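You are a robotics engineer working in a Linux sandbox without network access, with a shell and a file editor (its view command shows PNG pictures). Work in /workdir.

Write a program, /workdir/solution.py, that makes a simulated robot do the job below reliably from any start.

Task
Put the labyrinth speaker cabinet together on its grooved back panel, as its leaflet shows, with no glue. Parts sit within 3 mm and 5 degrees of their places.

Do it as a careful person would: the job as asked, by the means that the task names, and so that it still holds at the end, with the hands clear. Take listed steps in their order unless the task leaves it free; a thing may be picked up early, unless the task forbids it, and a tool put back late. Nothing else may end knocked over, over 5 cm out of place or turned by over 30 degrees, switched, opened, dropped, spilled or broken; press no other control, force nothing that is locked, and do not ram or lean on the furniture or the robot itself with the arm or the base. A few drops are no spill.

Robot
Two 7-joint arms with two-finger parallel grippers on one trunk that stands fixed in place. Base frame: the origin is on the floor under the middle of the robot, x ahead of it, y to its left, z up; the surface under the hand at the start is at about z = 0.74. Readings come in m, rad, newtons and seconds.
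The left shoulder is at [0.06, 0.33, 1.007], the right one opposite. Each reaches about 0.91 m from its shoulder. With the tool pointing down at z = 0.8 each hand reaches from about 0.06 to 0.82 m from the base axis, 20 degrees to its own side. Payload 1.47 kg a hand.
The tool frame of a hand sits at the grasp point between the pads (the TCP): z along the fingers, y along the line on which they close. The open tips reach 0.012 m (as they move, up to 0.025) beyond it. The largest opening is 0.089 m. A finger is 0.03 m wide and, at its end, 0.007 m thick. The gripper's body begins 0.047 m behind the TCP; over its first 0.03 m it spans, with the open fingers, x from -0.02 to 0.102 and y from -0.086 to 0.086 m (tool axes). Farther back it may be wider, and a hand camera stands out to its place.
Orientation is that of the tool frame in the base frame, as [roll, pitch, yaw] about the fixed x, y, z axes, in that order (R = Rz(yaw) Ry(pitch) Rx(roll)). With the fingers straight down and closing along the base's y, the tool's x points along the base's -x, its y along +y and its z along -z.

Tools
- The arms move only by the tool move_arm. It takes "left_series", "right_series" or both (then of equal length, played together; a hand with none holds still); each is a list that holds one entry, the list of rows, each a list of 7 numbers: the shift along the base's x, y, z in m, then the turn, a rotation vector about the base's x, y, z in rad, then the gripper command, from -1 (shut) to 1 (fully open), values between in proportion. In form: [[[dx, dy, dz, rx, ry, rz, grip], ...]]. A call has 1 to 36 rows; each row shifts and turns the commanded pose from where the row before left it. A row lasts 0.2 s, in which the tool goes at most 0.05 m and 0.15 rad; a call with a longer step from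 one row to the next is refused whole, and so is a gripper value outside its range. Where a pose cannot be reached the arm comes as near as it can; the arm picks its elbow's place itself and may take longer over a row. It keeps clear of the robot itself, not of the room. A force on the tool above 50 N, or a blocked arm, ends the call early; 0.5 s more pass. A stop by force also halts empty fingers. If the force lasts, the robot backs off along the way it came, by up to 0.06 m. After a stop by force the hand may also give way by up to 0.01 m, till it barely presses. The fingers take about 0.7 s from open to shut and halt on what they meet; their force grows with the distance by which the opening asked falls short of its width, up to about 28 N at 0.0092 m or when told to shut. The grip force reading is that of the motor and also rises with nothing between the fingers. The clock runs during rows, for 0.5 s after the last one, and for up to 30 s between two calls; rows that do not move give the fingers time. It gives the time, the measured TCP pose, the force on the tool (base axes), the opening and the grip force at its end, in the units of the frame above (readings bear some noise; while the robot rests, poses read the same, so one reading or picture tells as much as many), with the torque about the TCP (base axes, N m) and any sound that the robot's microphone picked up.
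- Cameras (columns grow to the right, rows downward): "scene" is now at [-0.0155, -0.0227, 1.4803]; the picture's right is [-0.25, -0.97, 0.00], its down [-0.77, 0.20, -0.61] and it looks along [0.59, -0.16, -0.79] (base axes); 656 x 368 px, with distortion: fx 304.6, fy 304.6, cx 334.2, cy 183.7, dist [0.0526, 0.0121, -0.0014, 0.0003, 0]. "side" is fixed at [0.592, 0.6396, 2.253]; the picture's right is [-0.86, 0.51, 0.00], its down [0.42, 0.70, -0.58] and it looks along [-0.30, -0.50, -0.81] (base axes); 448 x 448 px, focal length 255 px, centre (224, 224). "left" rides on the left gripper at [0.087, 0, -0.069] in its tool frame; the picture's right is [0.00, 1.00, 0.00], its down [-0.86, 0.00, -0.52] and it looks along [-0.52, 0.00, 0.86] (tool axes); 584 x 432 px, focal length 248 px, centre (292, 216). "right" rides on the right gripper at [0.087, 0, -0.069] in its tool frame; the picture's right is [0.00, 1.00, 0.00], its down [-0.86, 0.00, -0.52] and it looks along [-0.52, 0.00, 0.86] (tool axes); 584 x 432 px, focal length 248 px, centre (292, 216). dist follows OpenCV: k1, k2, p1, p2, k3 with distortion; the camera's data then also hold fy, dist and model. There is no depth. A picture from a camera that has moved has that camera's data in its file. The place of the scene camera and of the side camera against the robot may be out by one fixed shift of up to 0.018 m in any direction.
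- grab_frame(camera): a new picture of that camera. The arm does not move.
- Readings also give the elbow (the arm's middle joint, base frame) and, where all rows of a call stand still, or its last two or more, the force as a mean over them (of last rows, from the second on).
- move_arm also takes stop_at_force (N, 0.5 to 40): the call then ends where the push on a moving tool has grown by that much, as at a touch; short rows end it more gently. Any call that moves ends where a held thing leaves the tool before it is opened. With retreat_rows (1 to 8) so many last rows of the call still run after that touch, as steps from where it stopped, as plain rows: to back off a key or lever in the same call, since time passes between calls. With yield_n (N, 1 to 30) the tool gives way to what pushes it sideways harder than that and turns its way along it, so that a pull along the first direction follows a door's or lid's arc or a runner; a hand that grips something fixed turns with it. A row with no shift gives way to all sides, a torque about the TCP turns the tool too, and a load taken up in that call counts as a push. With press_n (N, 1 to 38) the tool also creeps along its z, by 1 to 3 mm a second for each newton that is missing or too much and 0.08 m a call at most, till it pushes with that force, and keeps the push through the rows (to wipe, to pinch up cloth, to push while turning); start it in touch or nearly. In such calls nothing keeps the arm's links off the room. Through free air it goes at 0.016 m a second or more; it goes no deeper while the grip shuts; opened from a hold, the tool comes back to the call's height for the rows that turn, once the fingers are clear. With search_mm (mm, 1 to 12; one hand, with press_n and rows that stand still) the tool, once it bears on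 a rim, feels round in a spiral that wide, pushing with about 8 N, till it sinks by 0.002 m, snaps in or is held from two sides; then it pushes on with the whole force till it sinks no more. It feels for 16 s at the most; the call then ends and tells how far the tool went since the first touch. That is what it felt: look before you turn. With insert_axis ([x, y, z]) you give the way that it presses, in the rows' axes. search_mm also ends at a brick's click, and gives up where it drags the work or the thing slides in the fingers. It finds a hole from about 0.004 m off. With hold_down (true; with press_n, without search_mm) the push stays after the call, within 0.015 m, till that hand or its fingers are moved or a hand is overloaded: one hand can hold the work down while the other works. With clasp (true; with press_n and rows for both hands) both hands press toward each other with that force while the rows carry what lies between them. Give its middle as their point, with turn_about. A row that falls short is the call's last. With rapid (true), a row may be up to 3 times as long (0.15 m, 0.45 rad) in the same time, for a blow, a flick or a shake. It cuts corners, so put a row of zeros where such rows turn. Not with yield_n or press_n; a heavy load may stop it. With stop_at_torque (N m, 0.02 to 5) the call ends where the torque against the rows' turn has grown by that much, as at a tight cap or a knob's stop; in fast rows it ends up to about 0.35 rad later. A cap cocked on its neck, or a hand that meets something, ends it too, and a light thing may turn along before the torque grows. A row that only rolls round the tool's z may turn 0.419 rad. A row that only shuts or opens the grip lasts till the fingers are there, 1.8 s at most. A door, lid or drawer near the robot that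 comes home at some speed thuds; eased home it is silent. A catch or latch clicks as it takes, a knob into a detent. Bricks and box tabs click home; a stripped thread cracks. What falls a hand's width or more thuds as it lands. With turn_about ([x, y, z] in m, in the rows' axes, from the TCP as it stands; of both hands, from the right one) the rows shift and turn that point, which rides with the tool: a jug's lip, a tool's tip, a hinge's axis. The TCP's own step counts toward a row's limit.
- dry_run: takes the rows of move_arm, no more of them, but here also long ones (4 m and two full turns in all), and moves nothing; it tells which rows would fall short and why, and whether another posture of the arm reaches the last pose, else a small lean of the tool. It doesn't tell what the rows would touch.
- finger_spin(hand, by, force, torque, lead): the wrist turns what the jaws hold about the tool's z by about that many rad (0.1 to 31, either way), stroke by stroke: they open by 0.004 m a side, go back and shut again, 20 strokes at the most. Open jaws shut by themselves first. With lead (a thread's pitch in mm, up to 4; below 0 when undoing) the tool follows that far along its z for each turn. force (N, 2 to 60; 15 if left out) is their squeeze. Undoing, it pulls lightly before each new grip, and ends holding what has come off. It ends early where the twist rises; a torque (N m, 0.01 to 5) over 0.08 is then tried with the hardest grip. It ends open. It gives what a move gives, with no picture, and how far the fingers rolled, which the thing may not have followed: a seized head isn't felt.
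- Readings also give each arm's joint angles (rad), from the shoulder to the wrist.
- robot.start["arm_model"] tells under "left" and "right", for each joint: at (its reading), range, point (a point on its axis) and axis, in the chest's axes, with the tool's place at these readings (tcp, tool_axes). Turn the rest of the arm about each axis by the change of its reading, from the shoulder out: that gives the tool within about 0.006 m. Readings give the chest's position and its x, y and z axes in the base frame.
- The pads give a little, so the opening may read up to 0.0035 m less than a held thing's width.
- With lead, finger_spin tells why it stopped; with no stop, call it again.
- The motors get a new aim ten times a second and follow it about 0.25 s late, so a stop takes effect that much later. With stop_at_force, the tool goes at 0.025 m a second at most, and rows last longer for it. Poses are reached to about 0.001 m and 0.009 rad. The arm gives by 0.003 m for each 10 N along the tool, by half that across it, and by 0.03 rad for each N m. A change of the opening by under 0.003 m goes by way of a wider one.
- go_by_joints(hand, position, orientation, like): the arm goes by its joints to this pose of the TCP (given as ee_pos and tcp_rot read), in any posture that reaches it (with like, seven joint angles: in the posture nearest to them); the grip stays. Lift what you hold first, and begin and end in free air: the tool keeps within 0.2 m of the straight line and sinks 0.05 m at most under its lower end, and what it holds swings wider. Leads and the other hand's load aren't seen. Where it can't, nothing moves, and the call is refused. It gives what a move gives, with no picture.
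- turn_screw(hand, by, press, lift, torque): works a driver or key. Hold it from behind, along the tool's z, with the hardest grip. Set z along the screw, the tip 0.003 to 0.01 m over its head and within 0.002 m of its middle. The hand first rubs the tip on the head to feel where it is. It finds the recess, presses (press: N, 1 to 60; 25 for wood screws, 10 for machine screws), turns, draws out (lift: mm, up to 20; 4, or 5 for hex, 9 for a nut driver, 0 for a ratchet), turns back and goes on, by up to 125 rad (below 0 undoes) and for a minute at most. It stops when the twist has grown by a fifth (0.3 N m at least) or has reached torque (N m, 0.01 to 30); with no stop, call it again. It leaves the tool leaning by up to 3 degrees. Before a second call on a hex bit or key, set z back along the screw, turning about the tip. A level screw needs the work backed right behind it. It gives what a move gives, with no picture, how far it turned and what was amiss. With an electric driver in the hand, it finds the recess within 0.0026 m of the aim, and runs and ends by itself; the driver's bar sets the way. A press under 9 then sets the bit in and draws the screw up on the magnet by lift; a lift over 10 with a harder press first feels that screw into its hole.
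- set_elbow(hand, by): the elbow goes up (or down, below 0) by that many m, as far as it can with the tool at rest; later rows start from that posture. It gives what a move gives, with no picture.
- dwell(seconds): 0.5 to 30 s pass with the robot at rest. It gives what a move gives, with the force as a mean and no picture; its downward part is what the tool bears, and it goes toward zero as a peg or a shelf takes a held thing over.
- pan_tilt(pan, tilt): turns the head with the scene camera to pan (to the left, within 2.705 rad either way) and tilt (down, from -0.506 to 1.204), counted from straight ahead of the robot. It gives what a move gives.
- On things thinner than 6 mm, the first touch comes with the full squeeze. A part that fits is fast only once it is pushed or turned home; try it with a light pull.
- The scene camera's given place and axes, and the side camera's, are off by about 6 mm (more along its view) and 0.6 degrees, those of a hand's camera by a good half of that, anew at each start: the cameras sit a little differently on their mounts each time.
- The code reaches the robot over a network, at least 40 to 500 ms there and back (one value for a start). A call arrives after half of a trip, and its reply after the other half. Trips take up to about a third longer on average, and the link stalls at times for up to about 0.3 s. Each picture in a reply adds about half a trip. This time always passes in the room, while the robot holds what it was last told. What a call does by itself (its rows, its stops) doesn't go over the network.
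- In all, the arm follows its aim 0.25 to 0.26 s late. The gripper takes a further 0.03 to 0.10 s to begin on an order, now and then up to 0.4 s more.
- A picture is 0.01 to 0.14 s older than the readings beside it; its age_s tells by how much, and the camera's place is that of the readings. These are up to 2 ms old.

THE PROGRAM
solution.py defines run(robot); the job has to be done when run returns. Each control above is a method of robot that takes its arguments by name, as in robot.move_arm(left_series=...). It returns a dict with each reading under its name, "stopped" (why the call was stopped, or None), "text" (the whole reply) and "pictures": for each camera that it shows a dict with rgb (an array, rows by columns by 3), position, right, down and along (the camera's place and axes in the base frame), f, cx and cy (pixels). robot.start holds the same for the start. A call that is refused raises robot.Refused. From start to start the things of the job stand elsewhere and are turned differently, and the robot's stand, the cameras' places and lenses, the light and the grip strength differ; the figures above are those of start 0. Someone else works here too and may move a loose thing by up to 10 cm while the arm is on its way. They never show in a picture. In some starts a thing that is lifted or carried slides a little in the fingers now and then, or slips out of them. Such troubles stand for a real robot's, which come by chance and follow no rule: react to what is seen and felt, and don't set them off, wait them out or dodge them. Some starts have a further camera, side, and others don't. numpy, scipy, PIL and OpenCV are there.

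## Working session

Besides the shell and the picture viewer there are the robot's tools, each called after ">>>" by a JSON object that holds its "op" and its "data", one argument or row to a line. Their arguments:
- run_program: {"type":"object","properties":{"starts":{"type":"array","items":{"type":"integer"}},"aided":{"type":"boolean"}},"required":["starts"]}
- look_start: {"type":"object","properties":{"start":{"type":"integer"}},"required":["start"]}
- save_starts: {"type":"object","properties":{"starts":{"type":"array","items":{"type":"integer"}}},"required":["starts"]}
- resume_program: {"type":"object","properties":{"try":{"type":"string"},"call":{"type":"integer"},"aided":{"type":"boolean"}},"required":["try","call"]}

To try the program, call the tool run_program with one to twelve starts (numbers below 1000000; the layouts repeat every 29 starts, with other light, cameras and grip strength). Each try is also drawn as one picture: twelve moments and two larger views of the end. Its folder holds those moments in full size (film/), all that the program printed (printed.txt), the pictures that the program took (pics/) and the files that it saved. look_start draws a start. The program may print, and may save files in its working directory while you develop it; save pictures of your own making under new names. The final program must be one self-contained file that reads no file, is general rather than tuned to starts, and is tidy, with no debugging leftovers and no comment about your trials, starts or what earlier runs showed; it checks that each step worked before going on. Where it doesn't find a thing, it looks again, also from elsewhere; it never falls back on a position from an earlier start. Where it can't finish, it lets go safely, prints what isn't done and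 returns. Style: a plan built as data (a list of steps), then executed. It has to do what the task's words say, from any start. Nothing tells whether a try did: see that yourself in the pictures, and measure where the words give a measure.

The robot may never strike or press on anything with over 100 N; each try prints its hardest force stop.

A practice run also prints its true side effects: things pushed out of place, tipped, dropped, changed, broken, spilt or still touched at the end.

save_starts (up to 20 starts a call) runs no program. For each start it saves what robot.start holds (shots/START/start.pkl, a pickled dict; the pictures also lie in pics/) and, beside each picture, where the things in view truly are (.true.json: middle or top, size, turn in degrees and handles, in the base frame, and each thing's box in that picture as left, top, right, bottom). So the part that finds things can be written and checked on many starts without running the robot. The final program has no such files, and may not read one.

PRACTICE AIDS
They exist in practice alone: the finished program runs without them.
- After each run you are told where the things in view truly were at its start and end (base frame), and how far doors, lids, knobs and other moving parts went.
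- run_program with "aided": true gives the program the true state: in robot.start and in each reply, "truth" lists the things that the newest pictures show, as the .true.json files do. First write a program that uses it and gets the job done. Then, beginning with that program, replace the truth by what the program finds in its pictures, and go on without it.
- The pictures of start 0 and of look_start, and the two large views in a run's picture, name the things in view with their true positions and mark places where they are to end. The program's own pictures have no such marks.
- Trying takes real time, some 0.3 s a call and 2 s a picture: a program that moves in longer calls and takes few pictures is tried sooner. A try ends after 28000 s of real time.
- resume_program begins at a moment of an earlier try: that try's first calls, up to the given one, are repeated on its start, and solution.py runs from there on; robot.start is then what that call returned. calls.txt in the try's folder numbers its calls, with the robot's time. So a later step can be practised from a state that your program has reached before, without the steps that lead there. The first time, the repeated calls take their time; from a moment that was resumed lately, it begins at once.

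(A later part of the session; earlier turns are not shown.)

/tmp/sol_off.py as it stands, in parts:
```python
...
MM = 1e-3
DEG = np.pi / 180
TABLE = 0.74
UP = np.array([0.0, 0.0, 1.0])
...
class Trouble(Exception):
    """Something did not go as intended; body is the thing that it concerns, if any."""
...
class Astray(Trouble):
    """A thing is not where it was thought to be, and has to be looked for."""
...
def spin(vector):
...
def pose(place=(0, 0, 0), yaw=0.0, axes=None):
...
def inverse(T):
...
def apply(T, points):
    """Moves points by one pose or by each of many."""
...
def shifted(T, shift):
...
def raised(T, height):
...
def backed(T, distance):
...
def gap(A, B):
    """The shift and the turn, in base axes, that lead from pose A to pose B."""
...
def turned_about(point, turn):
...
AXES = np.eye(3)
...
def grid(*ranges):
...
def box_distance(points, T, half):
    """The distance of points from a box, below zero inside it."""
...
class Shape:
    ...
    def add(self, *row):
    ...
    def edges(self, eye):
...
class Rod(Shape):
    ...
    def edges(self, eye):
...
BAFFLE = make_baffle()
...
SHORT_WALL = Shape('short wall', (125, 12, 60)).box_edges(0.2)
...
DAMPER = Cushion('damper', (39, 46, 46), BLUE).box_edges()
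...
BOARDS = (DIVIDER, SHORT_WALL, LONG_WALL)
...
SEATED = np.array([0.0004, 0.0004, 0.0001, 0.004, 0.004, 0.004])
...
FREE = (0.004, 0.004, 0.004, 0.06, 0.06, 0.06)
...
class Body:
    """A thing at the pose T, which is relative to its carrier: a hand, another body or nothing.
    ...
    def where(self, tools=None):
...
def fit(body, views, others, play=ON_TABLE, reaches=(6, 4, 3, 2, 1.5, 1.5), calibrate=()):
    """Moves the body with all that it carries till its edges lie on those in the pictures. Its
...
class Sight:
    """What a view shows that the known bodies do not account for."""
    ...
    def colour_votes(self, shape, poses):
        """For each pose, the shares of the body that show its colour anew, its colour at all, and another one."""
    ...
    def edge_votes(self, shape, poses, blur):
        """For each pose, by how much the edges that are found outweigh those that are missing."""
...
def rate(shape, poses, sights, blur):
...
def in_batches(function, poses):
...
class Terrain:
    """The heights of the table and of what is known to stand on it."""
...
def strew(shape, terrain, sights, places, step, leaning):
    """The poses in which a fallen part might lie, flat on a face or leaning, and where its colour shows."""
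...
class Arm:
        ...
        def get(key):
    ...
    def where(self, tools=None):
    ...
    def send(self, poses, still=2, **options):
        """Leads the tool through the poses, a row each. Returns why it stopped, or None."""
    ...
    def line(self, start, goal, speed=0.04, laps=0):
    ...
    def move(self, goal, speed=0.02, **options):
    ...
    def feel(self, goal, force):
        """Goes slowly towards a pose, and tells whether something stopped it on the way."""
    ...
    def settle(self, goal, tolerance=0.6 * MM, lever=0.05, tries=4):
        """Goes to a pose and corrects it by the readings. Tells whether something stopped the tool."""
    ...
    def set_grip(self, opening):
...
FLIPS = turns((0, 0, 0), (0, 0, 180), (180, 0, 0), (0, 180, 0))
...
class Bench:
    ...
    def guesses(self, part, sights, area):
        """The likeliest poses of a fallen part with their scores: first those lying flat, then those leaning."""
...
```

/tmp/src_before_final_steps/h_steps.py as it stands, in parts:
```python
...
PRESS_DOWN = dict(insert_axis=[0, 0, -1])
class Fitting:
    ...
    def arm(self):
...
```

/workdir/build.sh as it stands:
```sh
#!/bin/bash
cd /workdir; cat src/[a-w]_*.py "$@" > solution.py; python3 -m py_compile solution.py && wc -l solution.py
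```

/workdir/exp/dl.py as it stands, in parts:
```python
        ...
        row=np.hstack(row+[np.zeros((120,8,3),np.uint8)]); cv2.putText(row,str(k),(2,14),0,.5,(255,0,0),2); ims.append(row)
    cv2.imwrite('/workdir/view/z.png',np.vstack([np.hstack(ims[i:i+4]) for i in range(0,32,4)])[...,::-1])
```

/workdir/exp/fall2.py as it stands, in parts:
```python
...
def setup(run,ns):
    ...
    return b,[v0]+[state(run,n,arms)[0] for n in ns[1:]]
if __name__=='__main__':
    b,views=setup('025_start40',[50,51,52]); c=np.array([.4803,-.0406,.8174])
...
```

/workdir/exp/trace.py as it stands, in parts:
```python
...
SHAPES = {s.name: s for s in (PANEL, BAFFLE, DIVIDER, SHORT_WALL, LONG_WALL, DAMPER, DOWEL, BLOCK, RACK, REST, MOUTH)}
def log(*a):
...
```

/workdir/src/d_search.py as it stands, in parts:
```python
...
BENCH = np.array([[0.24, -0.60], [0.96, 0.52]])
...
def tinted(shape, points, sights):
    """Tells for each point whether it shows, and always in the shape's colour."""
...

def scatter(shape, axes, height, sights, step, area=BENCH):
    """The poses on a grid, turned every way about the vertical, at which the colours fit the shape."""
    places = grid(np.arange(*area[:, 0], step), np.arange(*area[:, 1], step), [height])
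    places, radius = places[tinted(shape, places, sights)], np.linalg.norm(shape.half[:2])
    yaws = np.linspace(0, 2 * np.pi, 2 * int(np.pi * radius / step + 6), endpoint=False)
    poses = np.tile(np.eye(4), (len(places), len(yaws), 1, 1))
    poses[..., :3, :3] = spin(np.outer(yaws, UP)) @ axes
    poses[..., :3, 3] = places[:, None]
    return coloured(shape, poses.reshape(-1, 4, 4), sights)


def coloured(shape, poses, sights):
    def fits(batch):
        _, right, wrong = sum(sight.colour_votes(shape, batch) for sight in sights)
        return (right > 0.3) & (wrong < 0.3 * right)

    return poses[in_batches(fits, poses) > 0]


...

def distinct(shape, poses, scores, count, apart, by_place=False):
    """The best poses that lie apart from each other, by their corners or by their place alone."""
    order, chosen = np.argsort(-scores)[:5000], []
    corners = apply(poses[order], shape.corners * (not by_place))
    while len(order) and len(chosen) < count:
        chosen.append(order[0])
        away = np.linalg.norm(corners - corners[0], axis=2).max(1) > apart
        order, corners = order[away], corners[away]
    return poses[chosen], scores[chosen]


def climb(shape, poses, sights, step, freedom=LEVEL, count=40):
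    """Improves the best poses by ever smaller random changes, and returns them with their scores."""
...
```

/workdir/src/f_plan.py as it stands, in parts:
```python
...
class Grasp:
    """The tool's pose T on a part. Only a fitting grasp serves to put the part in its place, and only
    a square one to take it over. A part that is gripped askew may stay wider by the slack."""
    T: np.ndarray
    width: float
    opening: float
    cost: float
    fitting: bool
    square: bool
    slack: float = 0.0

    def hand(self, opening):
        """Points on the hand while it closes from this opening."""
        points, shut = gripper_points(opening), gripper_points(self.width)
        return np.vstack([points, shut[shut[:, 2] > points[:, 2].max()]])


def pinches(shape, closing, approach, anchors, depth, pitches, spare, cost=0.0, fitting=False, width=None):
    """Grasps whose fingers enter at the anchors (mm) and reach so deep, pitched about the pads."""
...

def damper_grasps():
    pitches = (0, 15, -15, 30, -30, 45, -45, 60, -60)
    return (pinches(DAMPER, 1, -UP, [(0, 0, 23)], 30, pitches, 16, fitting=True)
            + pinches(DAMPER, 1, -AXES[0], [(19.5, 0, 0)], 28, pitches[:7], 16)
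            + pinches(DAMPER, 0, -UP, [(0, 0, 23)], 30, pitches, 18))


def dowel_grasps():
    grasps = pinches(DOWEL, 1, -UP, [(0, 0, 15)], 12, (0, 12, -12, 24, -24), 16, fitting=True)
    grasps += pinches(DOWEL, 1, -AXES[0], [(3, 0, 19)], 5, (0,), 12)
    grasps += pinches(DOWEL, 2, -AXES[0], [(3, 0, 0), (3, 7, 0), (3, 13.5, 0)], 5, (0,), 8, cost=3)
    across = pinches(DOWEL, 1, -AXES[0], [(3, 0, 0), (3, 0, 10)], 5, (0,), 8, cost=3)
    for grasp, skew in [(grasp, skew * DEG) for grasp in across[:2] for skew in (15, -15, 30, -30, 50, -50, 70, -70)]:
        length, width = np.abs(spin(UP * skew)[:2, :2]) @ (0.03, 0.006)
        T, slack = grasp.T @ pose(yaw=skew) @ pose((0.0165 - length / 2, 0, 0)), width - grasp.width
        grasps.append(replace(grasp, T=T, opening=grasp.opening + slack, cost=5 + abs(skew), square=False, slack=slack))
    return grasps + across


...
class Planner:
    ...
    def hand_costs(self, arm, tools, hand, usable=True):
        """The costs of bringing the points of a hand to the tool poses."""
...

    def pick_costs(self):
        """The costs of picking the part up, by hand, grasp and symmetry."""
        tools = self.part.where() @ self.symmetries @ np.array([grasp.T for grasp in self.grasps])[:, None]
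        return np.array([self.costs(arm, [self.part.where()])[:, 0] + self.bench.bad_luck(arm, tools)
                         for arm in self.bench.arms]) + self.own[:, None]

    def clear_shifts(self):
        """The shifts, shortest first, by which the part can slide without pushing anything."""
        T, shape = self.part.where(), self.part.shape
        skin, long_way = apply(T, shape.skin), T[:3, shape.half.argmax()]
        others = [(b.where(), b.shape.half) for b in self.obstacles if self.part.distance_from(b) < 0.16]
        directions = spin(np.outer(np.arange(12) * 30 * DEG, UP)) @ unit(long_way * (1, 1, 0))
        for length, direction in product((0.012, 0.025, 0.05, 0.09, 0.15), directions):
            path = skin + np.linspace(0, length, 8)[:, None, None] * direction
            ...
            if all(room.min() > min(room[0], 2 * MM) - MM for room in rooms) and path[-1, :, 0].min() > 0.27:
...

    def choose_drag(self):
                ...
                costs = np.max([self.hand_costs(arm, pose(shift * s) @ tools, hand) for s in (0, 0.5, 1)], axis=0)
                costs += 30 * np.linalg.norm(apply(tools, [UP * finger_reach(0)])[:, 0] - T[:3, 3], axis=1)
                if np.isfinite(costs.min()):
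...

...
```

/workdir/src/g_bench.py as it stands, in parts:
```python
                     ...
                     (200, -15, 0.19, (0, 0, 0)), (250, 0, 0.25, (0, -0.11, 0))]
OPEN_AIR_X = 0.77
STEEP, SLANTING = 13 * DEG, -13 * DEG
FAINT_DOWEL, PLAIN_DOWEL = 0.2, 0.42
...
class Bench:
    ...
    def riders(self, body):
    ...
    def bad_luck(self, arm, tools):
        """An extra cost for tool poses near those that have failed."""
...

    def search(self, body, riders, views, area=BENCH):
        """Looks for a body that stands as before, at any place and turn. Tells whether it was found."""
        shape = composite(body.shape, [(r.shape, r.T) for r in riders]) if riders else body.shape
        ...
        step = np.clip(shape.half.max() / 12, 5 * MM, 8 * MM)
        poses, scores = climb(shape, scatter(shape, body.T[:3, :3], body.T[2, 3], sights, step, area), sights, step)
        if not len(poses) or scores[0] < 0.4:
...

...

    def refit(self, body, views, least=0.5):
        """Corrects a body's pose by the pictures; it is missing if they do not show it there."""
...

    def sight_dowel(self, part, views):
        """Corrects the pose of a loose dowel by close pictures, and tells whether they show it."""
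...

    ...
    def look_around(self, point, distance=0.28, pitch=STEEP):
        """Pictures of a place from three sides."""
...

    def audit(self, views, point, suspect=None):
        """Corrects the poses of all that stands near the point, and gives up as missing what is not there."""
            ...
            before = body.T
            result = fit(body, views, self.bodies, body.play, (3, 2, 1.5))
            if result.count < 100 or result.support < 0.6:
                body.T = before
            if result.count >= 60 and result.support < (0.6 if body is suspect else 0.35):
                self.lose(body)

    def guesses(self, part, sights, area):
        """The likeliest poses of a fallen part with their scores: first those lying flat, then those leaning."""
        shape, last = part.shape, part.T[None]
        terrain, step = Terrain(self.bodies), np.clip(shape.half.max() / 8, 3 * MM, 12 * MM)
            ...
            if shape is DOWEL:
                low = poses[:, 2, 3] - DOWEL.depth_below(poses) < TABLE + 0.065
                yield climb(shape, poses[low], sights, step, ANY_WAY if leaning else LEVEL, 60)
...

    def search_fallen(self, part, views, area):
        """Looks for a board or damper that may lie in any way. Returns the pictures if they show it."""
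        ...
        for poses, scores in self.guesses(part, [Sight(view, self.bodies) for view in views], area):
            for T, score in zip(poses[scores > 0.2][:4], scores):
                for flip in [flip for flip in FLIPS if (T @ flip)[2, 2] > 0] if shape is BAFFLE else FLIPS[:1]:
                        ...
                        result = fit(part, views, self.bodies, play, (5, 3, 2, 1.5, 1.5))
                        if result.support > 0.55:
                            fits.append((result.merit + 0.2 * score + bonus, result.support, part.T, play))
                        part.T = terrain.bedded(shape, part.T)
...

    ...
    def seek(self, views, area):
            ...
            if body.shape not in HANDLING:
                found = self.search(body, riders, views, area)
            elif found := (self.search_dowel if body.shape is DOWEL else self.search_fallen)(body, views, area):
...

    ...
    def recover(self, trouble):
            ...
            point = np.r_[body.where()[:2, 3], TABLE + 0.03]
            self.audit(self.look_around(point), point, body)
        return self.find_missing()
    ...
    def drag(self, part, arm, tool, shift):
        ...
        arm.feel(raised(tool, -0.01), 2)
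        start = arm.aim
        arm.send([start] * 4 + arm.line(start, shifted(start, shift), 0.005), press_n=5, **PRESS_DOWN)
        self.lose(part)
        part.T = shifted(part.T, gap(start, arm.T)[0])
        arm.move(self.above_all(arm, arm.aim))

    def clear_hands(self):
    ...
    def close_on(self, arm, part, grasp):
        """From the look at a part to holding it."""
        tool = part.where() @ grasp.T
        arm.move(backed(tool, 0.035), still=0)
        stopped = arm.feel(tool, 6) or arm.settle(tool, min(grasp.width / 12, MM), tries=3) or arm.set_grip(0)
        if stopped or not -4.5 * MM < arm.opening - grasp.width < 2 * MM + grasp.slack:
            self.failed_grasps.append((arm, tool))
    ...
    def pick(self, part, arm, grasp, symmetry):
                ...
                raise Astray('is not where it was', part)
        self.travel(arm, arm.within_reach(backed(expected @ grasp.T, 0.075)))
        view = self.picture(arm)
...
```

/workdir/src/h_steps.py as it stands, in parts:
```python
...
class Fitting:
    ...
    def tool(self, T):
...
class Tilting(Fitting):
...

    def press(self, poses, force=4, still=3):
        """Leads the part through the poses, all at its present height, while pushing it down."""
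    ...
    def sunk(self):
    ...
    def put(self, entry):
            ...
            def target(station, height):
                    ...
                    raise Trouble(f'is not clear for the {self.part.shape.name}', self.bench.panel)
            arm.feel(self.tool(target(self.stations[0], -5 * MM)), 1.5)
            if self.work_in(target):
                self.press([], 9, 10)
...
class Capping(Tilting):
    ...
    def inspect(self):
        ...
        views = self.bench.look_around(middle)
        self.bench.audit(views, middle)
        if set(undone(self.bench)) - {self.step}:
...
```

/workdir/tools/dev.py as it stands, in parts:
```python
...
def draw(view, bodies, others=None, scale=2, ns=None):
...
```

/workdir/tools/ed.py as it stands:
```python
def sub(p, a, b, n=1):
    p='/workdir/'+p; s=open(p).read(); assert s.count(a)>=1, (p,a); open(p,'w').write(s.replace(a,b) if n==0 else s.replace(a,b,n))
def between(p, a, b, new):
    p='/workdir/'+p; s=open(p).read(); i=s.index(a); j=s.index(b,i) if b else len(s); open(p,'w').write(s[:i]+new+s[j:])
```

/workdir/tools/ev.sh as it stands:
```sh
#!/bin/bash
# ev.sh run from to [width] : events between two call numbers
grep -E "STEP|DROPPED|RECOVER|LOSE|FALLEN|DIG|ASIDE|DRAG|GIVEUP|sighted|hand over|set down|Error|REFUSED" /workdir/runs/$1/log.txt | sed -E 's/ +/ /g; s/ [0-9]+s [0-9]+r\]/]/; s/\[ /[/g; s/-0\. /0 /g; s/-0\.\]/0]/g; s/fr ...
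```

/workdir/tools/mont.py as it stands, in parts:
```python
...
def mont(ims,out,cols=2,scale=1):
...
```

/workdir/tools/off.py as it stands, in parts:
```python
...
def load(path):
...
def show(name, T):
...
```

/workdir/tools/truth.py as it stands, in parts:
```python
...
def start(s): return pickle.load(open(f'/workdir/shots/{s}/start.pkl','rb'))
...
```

```bash
cd /workdir && cp -r src exp/src_0400 && python3 - <<'E'
import sys; sys.path.insert(0,'tools')
from ed import sub, between
# skewed damper grasps
sub('src/f_plan.py','''    a square one to take it over. A part that is gripped askew may stay wider by the slack."""''',
 '''    a square one to take it over. A part that is gripped across a corner may stay wider by the slack.
    The hand may come askew, turned about the vertical, and leave it to the fingers to square the part."""''')
sub('src/f_plan.py','''    slack: float = 0.0

''','''    slack: float = 0.0
    askew: float = 0.0

    def onto(self, T):
        """The tool poses for taking a part at one pose, or at several with the same middle."""
        return turned_about(T[..., :3, 3].reshape(-1, 3)[0], UP * self.askew) @ T @ self.T

''')
between('src/f_plan.py','def damper_grasps():','def dowel_grasps():','''def damper_grasps():
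    pitches = (0, 15, -15, 30, -30, 45, -45, 60, -60)
    grasps = (pinches(DAMPER, 1, -UP, [(0, 0, 23)], 30, pitches, 16, fitting=True)
              + pinches(DAMPER, 1, -AXES[0], [(19.5, 0, 0)], 28, pitches[:7], 16)
              + pinches(DAMPER, 0, -UP, [(0, 0, 23)], 30, pitches, 18))
    return grasps + [replace(grasp, askew=skew * DEG, cost=grasp.cost + 0.15)
                     for grasp in grasps if grasp.fitting and abs(grasp.T[0, 2]) > 0.6 for skew in (12, -12)]


''')
between('src/f_plan.py','    def pick_costs(self):','    def clear_shifts(self):','''    def pick_costs(self):
        """The costs of picking the part up, by hand, grasp and symmetry."""
        tools = [grasp.onto(self.part.where() @ self.symmetries) for grasp in self.grasps]
        return np.array([[self.hand_costs(arm, T, grasp.hand(grasp.opening)) + self.bench.bad_luck(arm, T) + grasp.cost
                          for grasp, T in zip(self.grasps, tools)] for arm in self.bench.arms])

''')
sub('src/g_bench.py','''        tool = part.where() @ grasp.T
        arm.move(backed(tool, 0.035), still=0)
        stopped = arm.feel(tool, 6) or arm.settle(tool, min(grasp.width / 12, MM), tries=3) or arm.set_grip(0)
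        if stopped or not''','''        tool = grasp.onto(part.where())
        arm.move(backed(tool, 0.035), still=0)
        stopped = arm.feel(tool, 6) or arm.settle(tool, min(grasp.width / 12, MM), tries=3)
        stopped = (stopped and np.linalg.norm(gap(arm.T, tool)[0]) > 2 * MM) or arm.set_grip(0)
        if stopped or not''')
sub('src/g_bench.py','backed(expected @ grasp.T, 0.075)','backed(grasp.onto(expected), 0.075)')
sub('src/f_plan.py','replace(grasp, askew=skew * DEG, cost=grasp.cost + 0.15)','replace(grasp, askew=skew * DEG, cost=grasp.cost + 0.15, square=False)')
# touch above the rim
sub('src/h_steps.py','''            arm.feel(self.tool(target(self.stations[0], -5 * MM)), 1.5)
''','''            self.touch_down(target(self.stations[0], -5 * MM))
''')
sub('src/h_steps.py','''    def press(self, poses, force=4, still=3):''','''    def touch_down(self, T):
        """Sinks the part till it touches. If that is above the rim, it hangs lower in the fingers than it seemed to."""
        self.arm.feel(self.tool(T), 1.5)
        self.part.T = inverse(self.arm.T) @ raised(self.part.where(), min(self.sunk(), 0))

    def press(self, poses, force=4, still=3):''')
# tracking
between('src/g_bench.py','    def refit(self, body, views, least=0.5):','    def sight_dowel(','''    def track(self, body, views):
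        """Corrects a body's pose by the pictures, and tries farther afield as long as it fits badly."""
        before, fits = body.T, []
        for aside, reaches in NEARBY + FARTHER * (body.carrier is None):
            body.T = shifted(before, aside)
            result = fit(body, views, self.bodies, body.play, reaches)
            fits.append((result.merit - 0.05 * bool(fits), result, body.T))
            if result.support > 0.75 or result.count < 20:
                break
        _, result, body.T = max(fits, key=lambda entry: entry[0])
        return result

    def refit(self, body, views, least=0.5):
        """Follows a body that the pictures ought to show."""
        before = body.T
        if self.track(body, views).support < least:
            body.T = before
            raise Trouble('is not where it was', body)

''')
sub('src/g_bench.py','''OPEN_AIR_X = 0.77
''','''# Where to start fitting a known body, and with which reaches in pixels.
NEARBY = [(np.zeros(3), (5, 3, 2, 1.5, 1.5)), (np.zeros(3), (14, 10, 7, 5, 3, 2, 1.5, 1.5))]
FARTHER = [(spin(UP * k * np.pi / 4)[:, 0] * 0.01, (8, 5, 3, 2, 1.5, 1.5)) for k in range(8)]
OPEN_AIR_X = 0.77
''')
sub('src/g_bench.py','def audit(self, views, point, suspect=None):','def audit(self, views, point, suspects=()):')
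sub('src/g_bench.py','result = fit(body, views, self.bodies, body.play, (3, 2, 1.5))','result = self.track(body, views)')
sub('src/g_bench.py','(0.6 if body is suspect else 0.35)','(0.6 if body in suspects else 0.35)')
sub('src/g_bench.py','self.audit(self.look_around(point), point, body)','self.audit(self.look_around(point), point, [body])')
sub('src/h_steps.py','self.bench.audit(views, middle)','self.bench.audit(views, middle, self.bench.riders(self.bench.panel))')
# search: restricted turn
sub('src/g_bench.py','''    def search(self, body, riders, views, area=BENCH):
        """Looks for a body that stands as before, at any place and turn. Tells whether it was found."""''','''    def search(self, body, riders, views, area=BENCH, sweep=np.pi):
        """Looks for a body that stands as before, turned by up to sweep. Tells whether it was found."""''')
sub('src/g_bench.py','''        poses, scores = climb(shape, scatter(shape, body.T[:3, :3], body.T[2, 3], sights, step, area), sights, step)''','''        poses, scores = climb(shape, scatter(shape, body.T, sights, step, area, sweep), sights, step)''')
sub('src/g_bench.py','found = self.search(body, riders, views, area)','found = self.search(body, riders, views, area, np.pi / 3)')
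between('src/d_search.py','def scatter(','def coloured(','''def scatter(shape, T, sights, step, area, sweep):
    """The poses on a grid, level with T and turned from it about the vertical, at which the colours fit the shape."""
    places = grid(np.arange(*area[:, 0], step), np.arange(*area[:, 1], step), [T[2, 3]])
    places, radius = places[tinted(shape, places, sights)], np.linalg.norm(shape.half[:2])
    yaws = np.linspace(-sweep, sweep, 2 * int(sweep * radius / step + 6), endpoint=False)
    poses = np.tile(np.eye(4), (len(places), len(yaws), 1, 1))
    poses[..., :3, :3] = spin(np.outer(yaws, UP)) @ T[:3, :3]
    poses[..., :3, 3] = places[:, None]
    return coloured(shape, poses.reshape(-1, 4, 4), sights)


''')
# drag: the touch has to come at the part's top
sub('src/g_bench.py','''        start = arm.aim
        arm.send([start] * 4 + arm.line(start, shifted(start, shift), 0.005), press_n=5, **PRESS_DOWN)
''','''        start = arm.aim
        if abs(start[2, 3] - tool[2, 3]) > 6 * MM:
            self.failed_grasps.append((arm, tool))
            raise Astray('is not under the fingertips', part)
        arm.send([start] * 4 + arm.line(start, shifted(start, shift), 0.005), press_n=5, **PRESS_DOWN)
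''')
sub('src/f_plan.py','''                costs += 30 * np.linalg.norm(''','''                costs += self.bench.bad_luck(arm, tools)
                costs += 30 * np.linalg.norm(''')
# dowels on a wall's top
sub('src/g_bench.py','< TABLE + 0.065','< TABLE + (0.072 if self.searched_in_vain else 0.065)')
# no fits inside other parts
sub('src/g_bench.py','''                        if result.support > 0.55:
''','''                        if result.support > 0.55 and not self.overlaps(part):
''')
sub('src/g_bench.py','''    def search_fallen(self, part, views, area):''','''    def overlaps(self, part):
        """Whether the part's pose would have it deep inside another part."""
        points = apply(part.where(), part.shape.skin)
        return any(np.mean(box_distance(points, b.where(), b.shape.half) < -3 * MM) > 0.02
                   for b in self.bodies if b.shape in (*BOARDS, BAFFLE))

    def search_fallen(self, part, views, area):''')
E
grep -n "def carry_out(bench" -A10 src/h_steps.py | head -3; tools/ev.sh 031_start53 | head -40
```

```text
314:def carry_out(bench, step):
315-    """Takes the part that is most in the way, or else the nearest one, to the step's seat."""
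316-    for held in [arm.load for arm in bench.arms if arm.load and arm.load.shape is not step.shape]:
[55] STEP first divider
[68] DROPPED divider [561.2 -16.2 860.8] [11.2 -1. 6.9] in panel [-53.6 -23.8 113.3]
[68] Astray the divider has left the fingers
[79] FALLEN divider v[18, 19, 20] -> [565.1 93.4 744.5] [-90. 0. 158.8] 7s ('flat', 0.98) TRUE [565. 94. 744.] yaw 159.0 tilt 90
[89] move hand over [386.8 3.3 903.8] [-45. 0. -151.4] value 14.9
[219] STEP second damper
[230] move set down [420. 0. 763.] [0. 0. 0.] value 7.7
[265] STEP first short wall
[278] DROPPED short wall [586.5 35.2 859.4] [12. 0.1 0.2] in panel [-104.6 1.3 111.9]
[285] Trouble the short wall is not where it was
[294] LOSE short wall [585.2 39.4 779. ] [0 0. 0.]
[304] FALLEN short wall v[56, 57, 58] -> [591.1 14.4 761. ] [-90. 0 -179.7] 3s ('flat', 0.99) TRUE [591. 14. 761.] yaw -180.0 tilt 90
[304] Blocked the short wall is hemmed in
[304] DRAG short wall left [591.1 14.4 791. ] [180. 0. -150.] [-0.1 25. 0. ]
[308] LOSE short wall [591.1 14.4 761. ] [-90. 0 -179.7]
[309] NoneType None
[320] FALLEN short wall v[59, 60, 61] -> [590.8 34.8 761. ] [-90. 0. -1.1] 3s ('flat', 0.96) TRUE [591. 35. 761.] yaw 179.0 tilt 90
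[329] move hand over [402.6 135.1 904.3] [45. 0.1 -28.7] value 15.2
[366] STEP second short wall
[382] DROPPED short wall [587.4 -175.5 800.9] [11.5 -0.2 -179.9] in panel [106.4 1.5 53.4]
[389] Trouble the short wall is not where it was
[401] LOSE short wall [585.5 -179. 779. ] [0. 0 -180.]
[410] FALLEN short wall v[76, 77, 78] -> [487.3 -294.2 774.7] [-90.3 -0.7 26.1] 7s ('free', 0.67) TRUE [584. -159. 771.] yaw 0.0 tilt 57
[410] Blocked the short wall is hemmed in
[410] DIG [('baffle', [510.0, -383.0, 774.0])]
[410] ASIDE baffle
[427] ASIDE short wall
[430] Trouble the short wall is not where it was
[439] LOSE short wall [487. -294.3 774.2] [89.8 -0.6 26. ]
[448] FALLEN short wall v[85, 86, 87] -> [583.2 -161.9 767.8] [-72.8 -3. -0.6] 5s ('free', 0.7) TRUE [584. -159. 771.] yaw 0.0 tilt 57
[448] Blocked the short wall is hemmed in
[448] DRAG short wall right [583.2 -161.9 797.8] [180. 0. -90.] [-25.5 -43. 0. ]
[452] LOSE short wall [583.2 -161.9 767.8] [-72.8 -3. -0.6]
[453] NoneType None
[462] FALLEN short wall v[88, 89, 90] -> None 7s None TRUE [584. -159. 770.] yaw 0.0 tilt 59
[462] LOSE divider [566.9 -131.6 779. ] [-0.1 0. 0. ]
[471] FALLEN short wall v[91, 92, 93] -> [584. -138.6 781.2] [-36.9 -0.3 0 ] 5s ('free', 0.57) TRUE [584. -159. 770.] yaw 0.0 tilt 59
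[471] FALLEN divider v[91, 92, 93] -> None 6s None TRUE [567. -126. 779.] yaw -180.0 tilt 11
[471] LOSE damper [585.3 -55.6 777.6] [-0.4 -0.3 -90.1]
[494] FALLEN divider v[94, 95, 96, 97, 98, 99] -> [522.9 -392.7 786.6] [137.2 1. 25.5] 59s ('free', 0.66) TRUE [567. -126. 779.] yaw -180.0 tilt 11
```

```bash
cd /workdir && ./build.sh && cat tools/off.py | head -30; cat > exp/t2.py <<'E'
import sys; sys.path.insert(0,'/workdir/exp')
from fall2 import *
b,views=setup('031_start53',(76,77,78))
part=Body(SHORT_WALL,pose((.5855,-.179,.779),np.pi)); area=part.T[:2,3]+np.array([[-.13],[.13]])
print([ (x.shape.name,(x.where()[:3,3]*1e3).round().tolist()) for x in b.bodies if x.shape is SHORT_WALL])
b.bodies=[x for x in b.bodies if not(x.shape is SHORT_WALL and np.linalg.norm(x.where()[:3,3]-part.T[:3,3])<.01)]
ss=[Sight(v,b.bodies) for v in views]
for sgn in (1,-1):
    T=pose((.584,-.159,.771),axes=spin((sgn*57*DEG,0,0))); q=Body(SHORT_WALL,T)
    print('true rate',rate(SHORT_WALL,T[None],ss,.002),fit(q,views,b.bodies,FREE,(3,2,1.5))); show('q',q.T)
    if sgn<0: ims=[draw(v,b.bodies+[q],scale=1.2) for v in views]
t=time.time()
for poses,scores in b.guesses(part,ss,area):
    for P,s in zip(poses[:4],scores): show('%.2f'%s,P)
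print(b.search_fallen(part,views,area) is not None); show('p',part.T)
mont(ims+[draw(v,[],scale=1.2) for v in views],'/workdir/view/m0.png',3)
E
python3 exp/t2.py
```

```text
2158 solution.py
import sys, glob, pickle, time, types
sys.path.insert(0,'/workdir/tools')
src=''.join(open(f).read() for f in sorted(glob.glob('/workdir/src/[a-w]_*.py')))
open('/tmp/sol_off.py','w').write(src)
sys.path.insert(0,'/tmp')
from sol_off import *
import sol_off
from dev import draw
from mont import mont
np.set_printoptions(suppress=True, precision=2, linewidth=200)
def fake(name):
    a=Arm.__new__(Arm); a.name=name; a.side=1 if name=='left' else -1; a.shoulder=np.array([.06,.33*a.side,1.007]); a.mount=CAMERA_MOUNT.copy(); a.opening=a.grip=.089
    a.T=pose((.36,.56*a.side,1.05),axes=tool_axes(90*DEG*a.side)); return a
def load(path):
    arms=[fake('left'),fake('right')]; views=[]
    for e in pickle.load(open(path,'rb')):
        for a in arms: a.T=e['T'][a.name]; a.opening=e['opening'][a.name]
        views.append(View(arms[e['arm']=='right'],e['picture'],arms))
    return arms,views
def show(name, T):
    print(name, T[:3, 3] * 1000, Rotation.from_matrix(T[:3, :3]).as_euler('xyz', degrees=True))
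STARTS=[0,2,3,5,12,13,14,17,18,21,25,27]
[('short wall', [586.0, 39.0, 779.0])]
true rate [-0.06] Fit(count=335, support=np.float64(0.5343283582089552), merit=np.float64(0.4081335605469296))
q [ 582.78 -158.07  769.33] [65.59 -3.39 -1.18]
true rate [0.47] Fit(count=378, support=np.float64(0.9232804232804233), merit=np.float64(0.8068761223956887))
q [ 584.03 -159.43  771.74] [-58.14   0.2    0.23]
0.50 [ 493.1  -286.9   789.35] [-85.69  -3.14  26.43]
0.49 [ 491.77 -287.9   784.92] [-81.13   0.41  26.12]
0.48 [ 536.29 -303.82  782.68] [-93.03  -1.65 115.42]
0.48 [ 535.63 -304.85  782.31] [-83.11  -0.59 115.86]
0.43 [ 538.98 -300.73  796.28] [-95.09   4.82 116.72]
0.40 [ 539.88 -300.07  797.71] [-102.04    4.6   116.79]
0.38 [ 539.08 -300.    794.29] [ 77.94  -3.67 115.11]
0.37 [ 513.73 -313.72  796.61] [ 82.49  -6.28 -61.96]
True
p [ 537.63 -305.88  786.  ] [-90.    -0.   115.75]
```

View /workdir/view/m0.png

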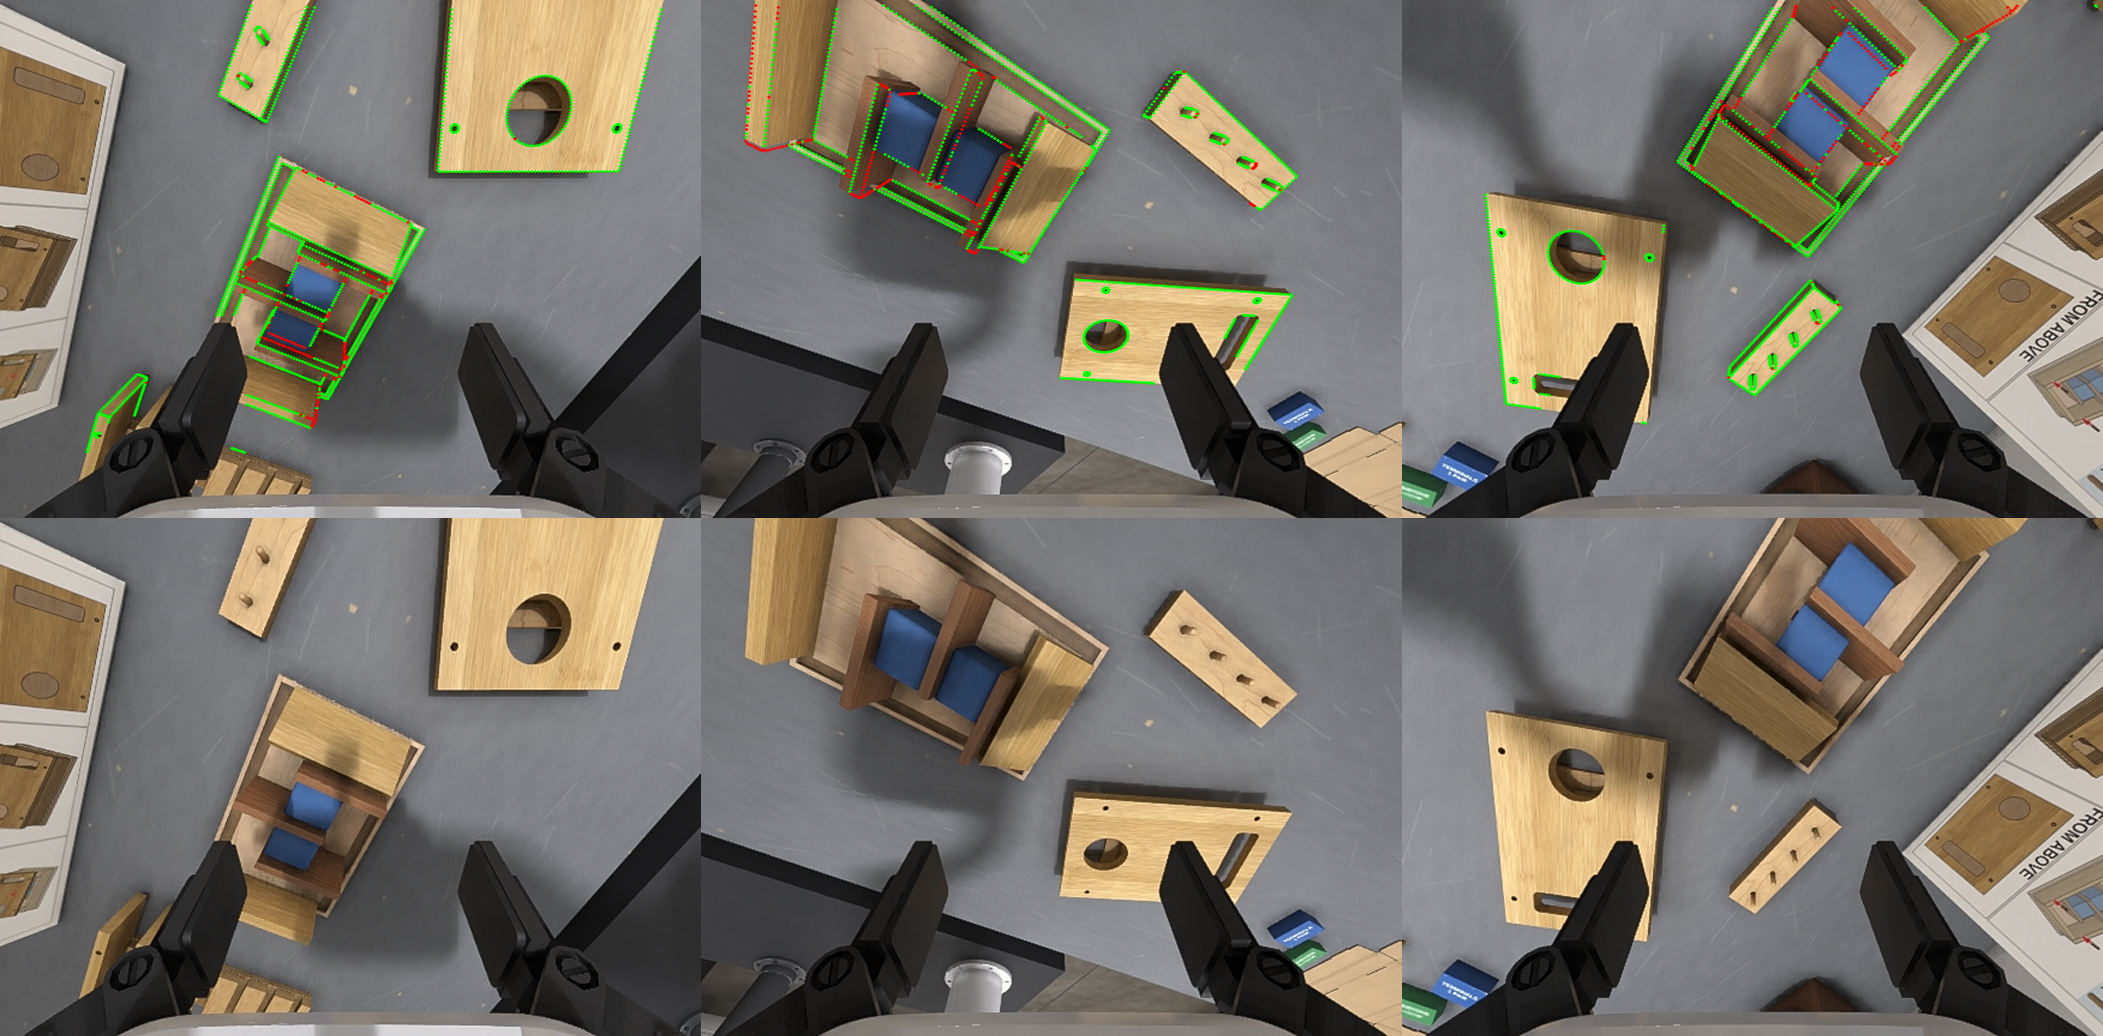

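```bash
cd /workdir && cat > exp/fl.py <<'E'
"""regression over logged falls of boards, dampers and baffles"""
import sys,re; sys.path.insert(0,'/workdir/exp')
from fall2 import *
from multiprocessing import Pool
def cases():
    out=[]
    for f in sorted(glob.glob('/workdir/runs/0[2-9]*/log.txt')):
        run=f.split('/')[-2]; seen=set()
        for l in open(f):
            m=re.search(r'FALLEN (divider|short wall|long wall|damper|baffle) v\[([\d, ]+)\] from \[([^\]]+)\] \[([^\]]+)\].*TRUE',l)
            if not m: continue
            ns=tuple(map(int,m[2].split(',')))
            if len(ns)!=3: continue
            d=pickle.load(open(f'/workdir/runs/{run}/v/{ns[-1]:03d}.pkl','rb')); ts=d['truth']; ts=ts.get('things',[]) if isinstance(ts,dict) else ts
            known=[]
            for n,T,c in d['bodies']:
                while isinstance(c,int): T=d['bodies'][c][1]@T; c=d['bodies'][c][2]
                if n==m[1]: known.append(T[:3,3])
            free=[np.array(t['centre']) for t in ts if m[1] in t['name'] and all(np.linalg.norm(t['centre']-k)>.012 for k in known)]
            T=pose(np.array(m[3].split(),float)*MM,axes=Rotation.from_euler('xyz',np.array(m[4].split(),float),degrees=True).as_matrix())
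            free=[p for p in free if np.abs(p-T[:3,3])[:2].max()<.125]
            key=(m[1],tuple(np.round(free[0],2)) if free else ns)
            if key in seen: continue
            seen.add(key); out.append((run,ns,m[1],T,free))
    return out
def one(c):
    run,ns,name,T,free=c
    try: b,views=setup(run,ns)
    except StopIteration: return None
    b.searched_in_vain=False
    part=Body(SHAPES[name],T.copy()); t=time.time()
    r=b.search_fallen(part,views,np.clip(T[:2,3]+np.array([[-.13],[.13]]),*BENCH))
    err=min([np.linalg.norm(p-part.T[:3,3]) for p in free]+[.999])*1e3
    sup=fit(replace(part),views,b.bodies,SEATED*1e-2,(1.5,)).support if r else 0
    return run,ns,name,('ok' if r and err<4 else 'FALSE' if r else 'MISS' if free else 'none'),round(err),round(float(sup),2),round(time.time()-t)
if __name__=='__main__':
    cs=cases(); cv2.setNumThreads(1)
    if len(sys.argv)>1: cs=[c for c in cs if f'{c[0]}:{c[1][0]}' in sys.argv[1:]]
    rs=[r for r in Pool(2).map(one,cs,1) if r]
    import collections; print(collections.Counter(r[3] for r in rs),'time',np.mean([r[-1] for r in rs]),'low ok',sorted(r[5] for r in rs if r[3]=='ok')[:8])
    for r in rs:
        if r[3] in('FALSE','MISS') or len(sys.argv)>1: print(*r)
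E
OMP_NUM_THREADS=1 OPENBLAS_NUM_THREADS=1 python3 exp/fl.py
```

```text
Counter({'ok': 51, 'FALSE': 7, 'MISS': 1}) time 4.0 low ok [0.75, 0.79, 0.8, 0.82, 0.82, 0.84, 0.85, 0.86]
025_start39 (29, 30, 31) divider FALSE 999 0.96 4
031_start50 (545, 546, 547) divider FALSE 98 0.78 11
031_start50 (735, 736, 737) short wall FALSE 11 0.6 6
031_start51 (136, 137, 138) divider FALSE 115 0.67 10
031_start53 (76, 77, 78) short wall FALSE 155 0.61 6
031_start53 (85, 86, 87) short wall FALSE 999 0.69 4
031_start53 (107, 108, 109) damper FALSE 11 0.54 3
031_start53 (219, 220, 221) damper MISS 19 0.0 2
```

```bash
cd /workdir && python3 - <<'E'
import sys; sys.path.insert(0,'tools')
from ed import sub, between
sub('src/g_bench.py','if result.support > 0.55 and not self.overlaps(part):','if result.support > (0.55 if self.searched_in_vain else 0.7) and not self.overlaps(part):')
E
cat > exp/t2.py <<'E'
import sys; sys.path.insert(0,'/workdir/exp')
from fall2 import *
import sol_off as S
b,views=setup('031_start53',(76,77,78)); b.searched_in_vain=False
part=Body(SHORT_WALL,pose((.5855,-.179,.779),np.pi)); area=part.T[:2,3]+np.array([[-.13],[.13]])
ss=[Sight(v,b.bodies) for v in views]
T=pose((.584,-.1594,.7717),axes=spin((-58*DEG,0,0)))
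ter=Terrain(b.bodies); step=np.clip(SHORT_WALL.half.max()/8,.003,.012); sp=1.5*step
places=grid(np.arange(*area[:,0],sp),np.arange(*area[:,1],sp))
P=strew(SHORT_WALL,ter,ss,places,sp,True); sc=in_batches(lambda x:rate(SHORT_WALL,x,ss,step*.7),P)
err=np.min([np.linalg.norm(apply(P,SHORT_WALL.corners)-apply(T@f,SHORT_WALL.corners),axis=2).max(1) for f in FLIPS],0)
o=np.argsort(err)[:6]; print(len(P),err[o]*1e3,sc[o],[(sc>s).sum() for s in sc[o]], 'true',rate(SHORT_WALL,T[None],ss,step*.7))
print(np.sort(sc)[::-1][[0,10,100,1000]])
for i in np.argsort(-sc)[:3]: show('top',P[i]); print([ (s.edge_votes(SHORT_WALL,P[i][None],step*.7),s.colour_votes(SHORT_WALL,P[i][None]).ravel()) for s in ss])
print([ (s.edge_votes(SHORT_WALL,T[None],step*.7),s.colour_votes(SHORT_WALL,T[None]).ravel()) for s in ss])
ims=[]
for s,v in zip(ss,views):
    im=v.image.astype(np.uint8).copy(); im[s.distance.min(0)<.5]=(255,0,0); ims.append(cv2.resize(im[...,::-1],None,fx=1.2,fy=1.2))
cv2.imwrite('view/z.png',np.hstack(ims))
E
python3 exp/t2.py
```

```text
10592 [31.9  33.62 33.86 34.12 34.24 34.76] [0.31 0.56 0.18 0.05 0.67 0.26] [np.int64(177), np.int64(13), np.int64(614), np.int64(1571), np.int64(2), np.int64(298)] true [0.74]
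[0.7  0.59 0.37 0.12]
top [ 537.53 -297.28  798.25] [ 80.1   -6.67 114.05]
[(array([0.29]), array([0.  , 0.73, 0.2 ])), (array([0.18]), array([0.07, 0.93, 0.  ])), (array([0.3]), array([0.07, 0.93, 0.  ]))]
top [ 514.09 -309.    805.11] [-125.6     2.56  -64.36]
[(array([0.23]), array([0.  , 0.67, 0.2 ])), (array([0.36]), array([0.07, 0.8 , 0.07])), (array([0.21]), array([0.  , 0.87, 0.  ]))]
top [ 584.41 -168.38  788.01] [-35.19  -4.7    2.39]
[(array([0.28]), array([0.  , 0.93, 0.07])), (array([0.19]), array([0.  , 0.93, 0.07])), (array([0.27]), array([0., 1., 0.]))]
[(array([0.31]), array([0. , 0.8, 0. ])), (array([0.21]), array([0. , 0.8, 0. ])), (array([0.22]), array([0.  , 0.73, 0.  ]))]
```

View /workdir/view/z.png

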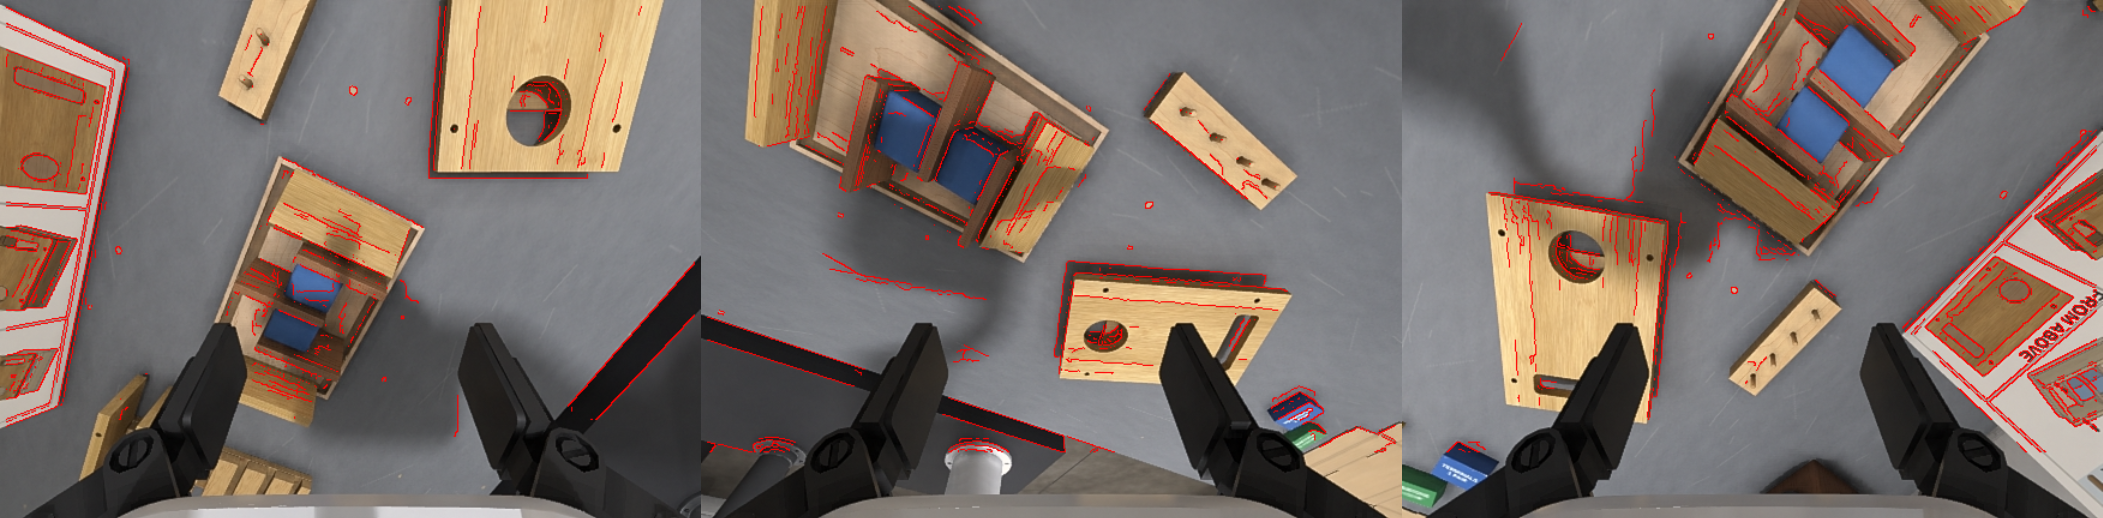

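```bash
cd /workdir && python3 - <<'E'
import sys; sys.path.insert(0,'tools')
from ed import sub, between
sub('src/d_search.py','def distinct(','''def toppled(shape, T):
    """The poses that a part passes through as it tips over about either of its long lower edges."""
    down = -np.sign(T[2, 2])
    return np.array([T @ turned_about(shape.half * (0, side, down), AXES[0] * side * down * angle * DEG)
                     for side, angle in grid((1, -1), range(0, 91, 10))])


def distinct(''')
sub('src/g_bench.py','shape, last = part.shape, part.T[None]','shape, last = part.shape, toppled(part.shape, part.T)')
sub('src/g_bench.py','for T, score in zip(poses[scores > 0.2][:4], scores):','for T, score in zip(*distinct(shape, poses[scores > 0.2], scores[scores > 0.2], 8, 0.01)):')
E
OMP_NUM_THREADS=1 OPENBLAS_NUM_THREADS=1 python3 exp/fl.py
```

```text
Counter({'ok': 51, 'FALSE': 4, 'MISS': 3, 'none': 1}) time 3.711864406779661 low ok [0.75, 0.78, 0.79, 0.8, 0.84, 0.84, 0.85, 0.85]
025_start39 (29, 30, 31) divider FALSE 999 0.96 4
031_start50 (545, 546, 547) divider FALSE 98 0.78 10
031_start51 (136, 137, 138) divider FALSE 6 0.86 4
031_start53 (76, 77, 78) short wall MISS 155 0.0 6
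031_start53 (107, 108, 109) damper MISS 6 0.0 3
031_start53 (134, 135, 136) short wall FALSE 147 0.79 7
031_start53 (219, 220, 221) damper MISS 19 0.0 2
```

```bash
cd /workdir && cat > exp/t2.py <<'E'
import sys; sys.path.insert(0,'/workdir/exp')
from fall2 import *
b,views=setup('031_start53',(76,77,78)); b.searched_in_vain=False
part=Body(SHORT_WALL,pose((.5855,-.179,.779),np.pi)); area=part.T[:2,3]+np.array([[-.13],[.13]])
ss=[Sight(v,b.bodies) for v in views]
P=toppled(SHORT_WALL,part.T); sc=rate(SHORT_WALL,P,ss,.0055)
for p,s in list(zip(P,sc))[4:9]+list(zip(P,sc))[14:19]: show('%.2f'%s,p)
for poses,scores in b.guesses(part,ss,area):
    for P,s in zip(poses[:12],scores): show('%.2f'%s,P)
    break
ims=[]
for run,ns,name,T in (('031_start50',(545,546,547),'divider',None),('031_start53',(134,135,136),'short wall',None)):
    import fl
    c=[c for c in fl.cases() if c[:3]==(run,ns,name)][0]
    b,views=setup(run,ns); b.searched_in_vain=False; part=Body(SHAPES[name],c[3].copy()); b.search_fallen(part,views,c[3][:2,3]+np.array([[-.13],[.13]])); show('p',part.T); print(c[4])
    ims+=[draw(v,[part],scale=1.1) for v in views]
mont(ims,'/workdir/view/m0.png',3)
E
python3 exp/t2.py
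```

```text
-1.30 [ 585.5  -199.69  775.84] [-40.   0. 180.]
-1.29 [ 585.5  -204.12  772.88] [-50.   0. 180.]
-1.28 [ 585.5  -207.98  769.2 ] [-60.   0. 180.]
-1.25 [ 585.5  -211.14  764.9 ] [ -70.    0. -180.]
-1.09 [ 585.5  -213.5   760.12] [-80.   0. 180.]
0.63 [ 585.5  -158.31  775.84] [ 40.   0. 180.]
0.47 [ 585.5  -153.88  772.88] [ 50.   0. 180.]
0.40 [ 585.5  -150.02  769.2 ] [ 60.   0. 180.]
0.37 [ 585.5  -146.86  764.9 ] [  70.    0. -180.]
0.31 [ 585.5  -144.5   760.12] [ 80.   0. 180.]
0.53 [ 491.06 -288.52  782.3 ] [-86.47  -0.79  26.55]
0.49 [ 532.83 -304.96  771.41] [-85.37  -8.67 114.1 ]
0.48 [ 535.15 -303.52  778.44] [-93.41  -6.71 114.15]
0.48 [ 492.58 -287.71  785.71] [-82.96  -0.24  26.02]
0.47 [ 490.51 -289.4   785.14] [-90.17  -4.63  27.44]
0.47 [ 536.32 -305.03  782.57] [-87.69  -1.42 116.1 ]
0.46 [ 489.73 -289.15  780.98] [-81.33   1.65  25.74]
0.45 [ 532.82 -306.07  780.1 ] [-77.46   3.74 116.34]
0.44 [ 535.89 -301.95  785.44] [-92.15  -7.18 114.56]
0.40 [ 489.85 -288.8   780.05] [-84.1    2.71  27.61]
0.39 [ 472.68 -297.94  786.31] [-93.08  -5.2   26.34]
0.33 [ 510.99 -315.03  791.34] [-85.22   0.88 117.08]
p [366.36 -27.54 744.5 ] [90.  -0.  19.8]
[array([0.43, 0.04, 0.78])]
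p [488.92 139.3  778.  ] [-90.     0.   149.84]
[array([0.59, 0.03, 0.78])]
```

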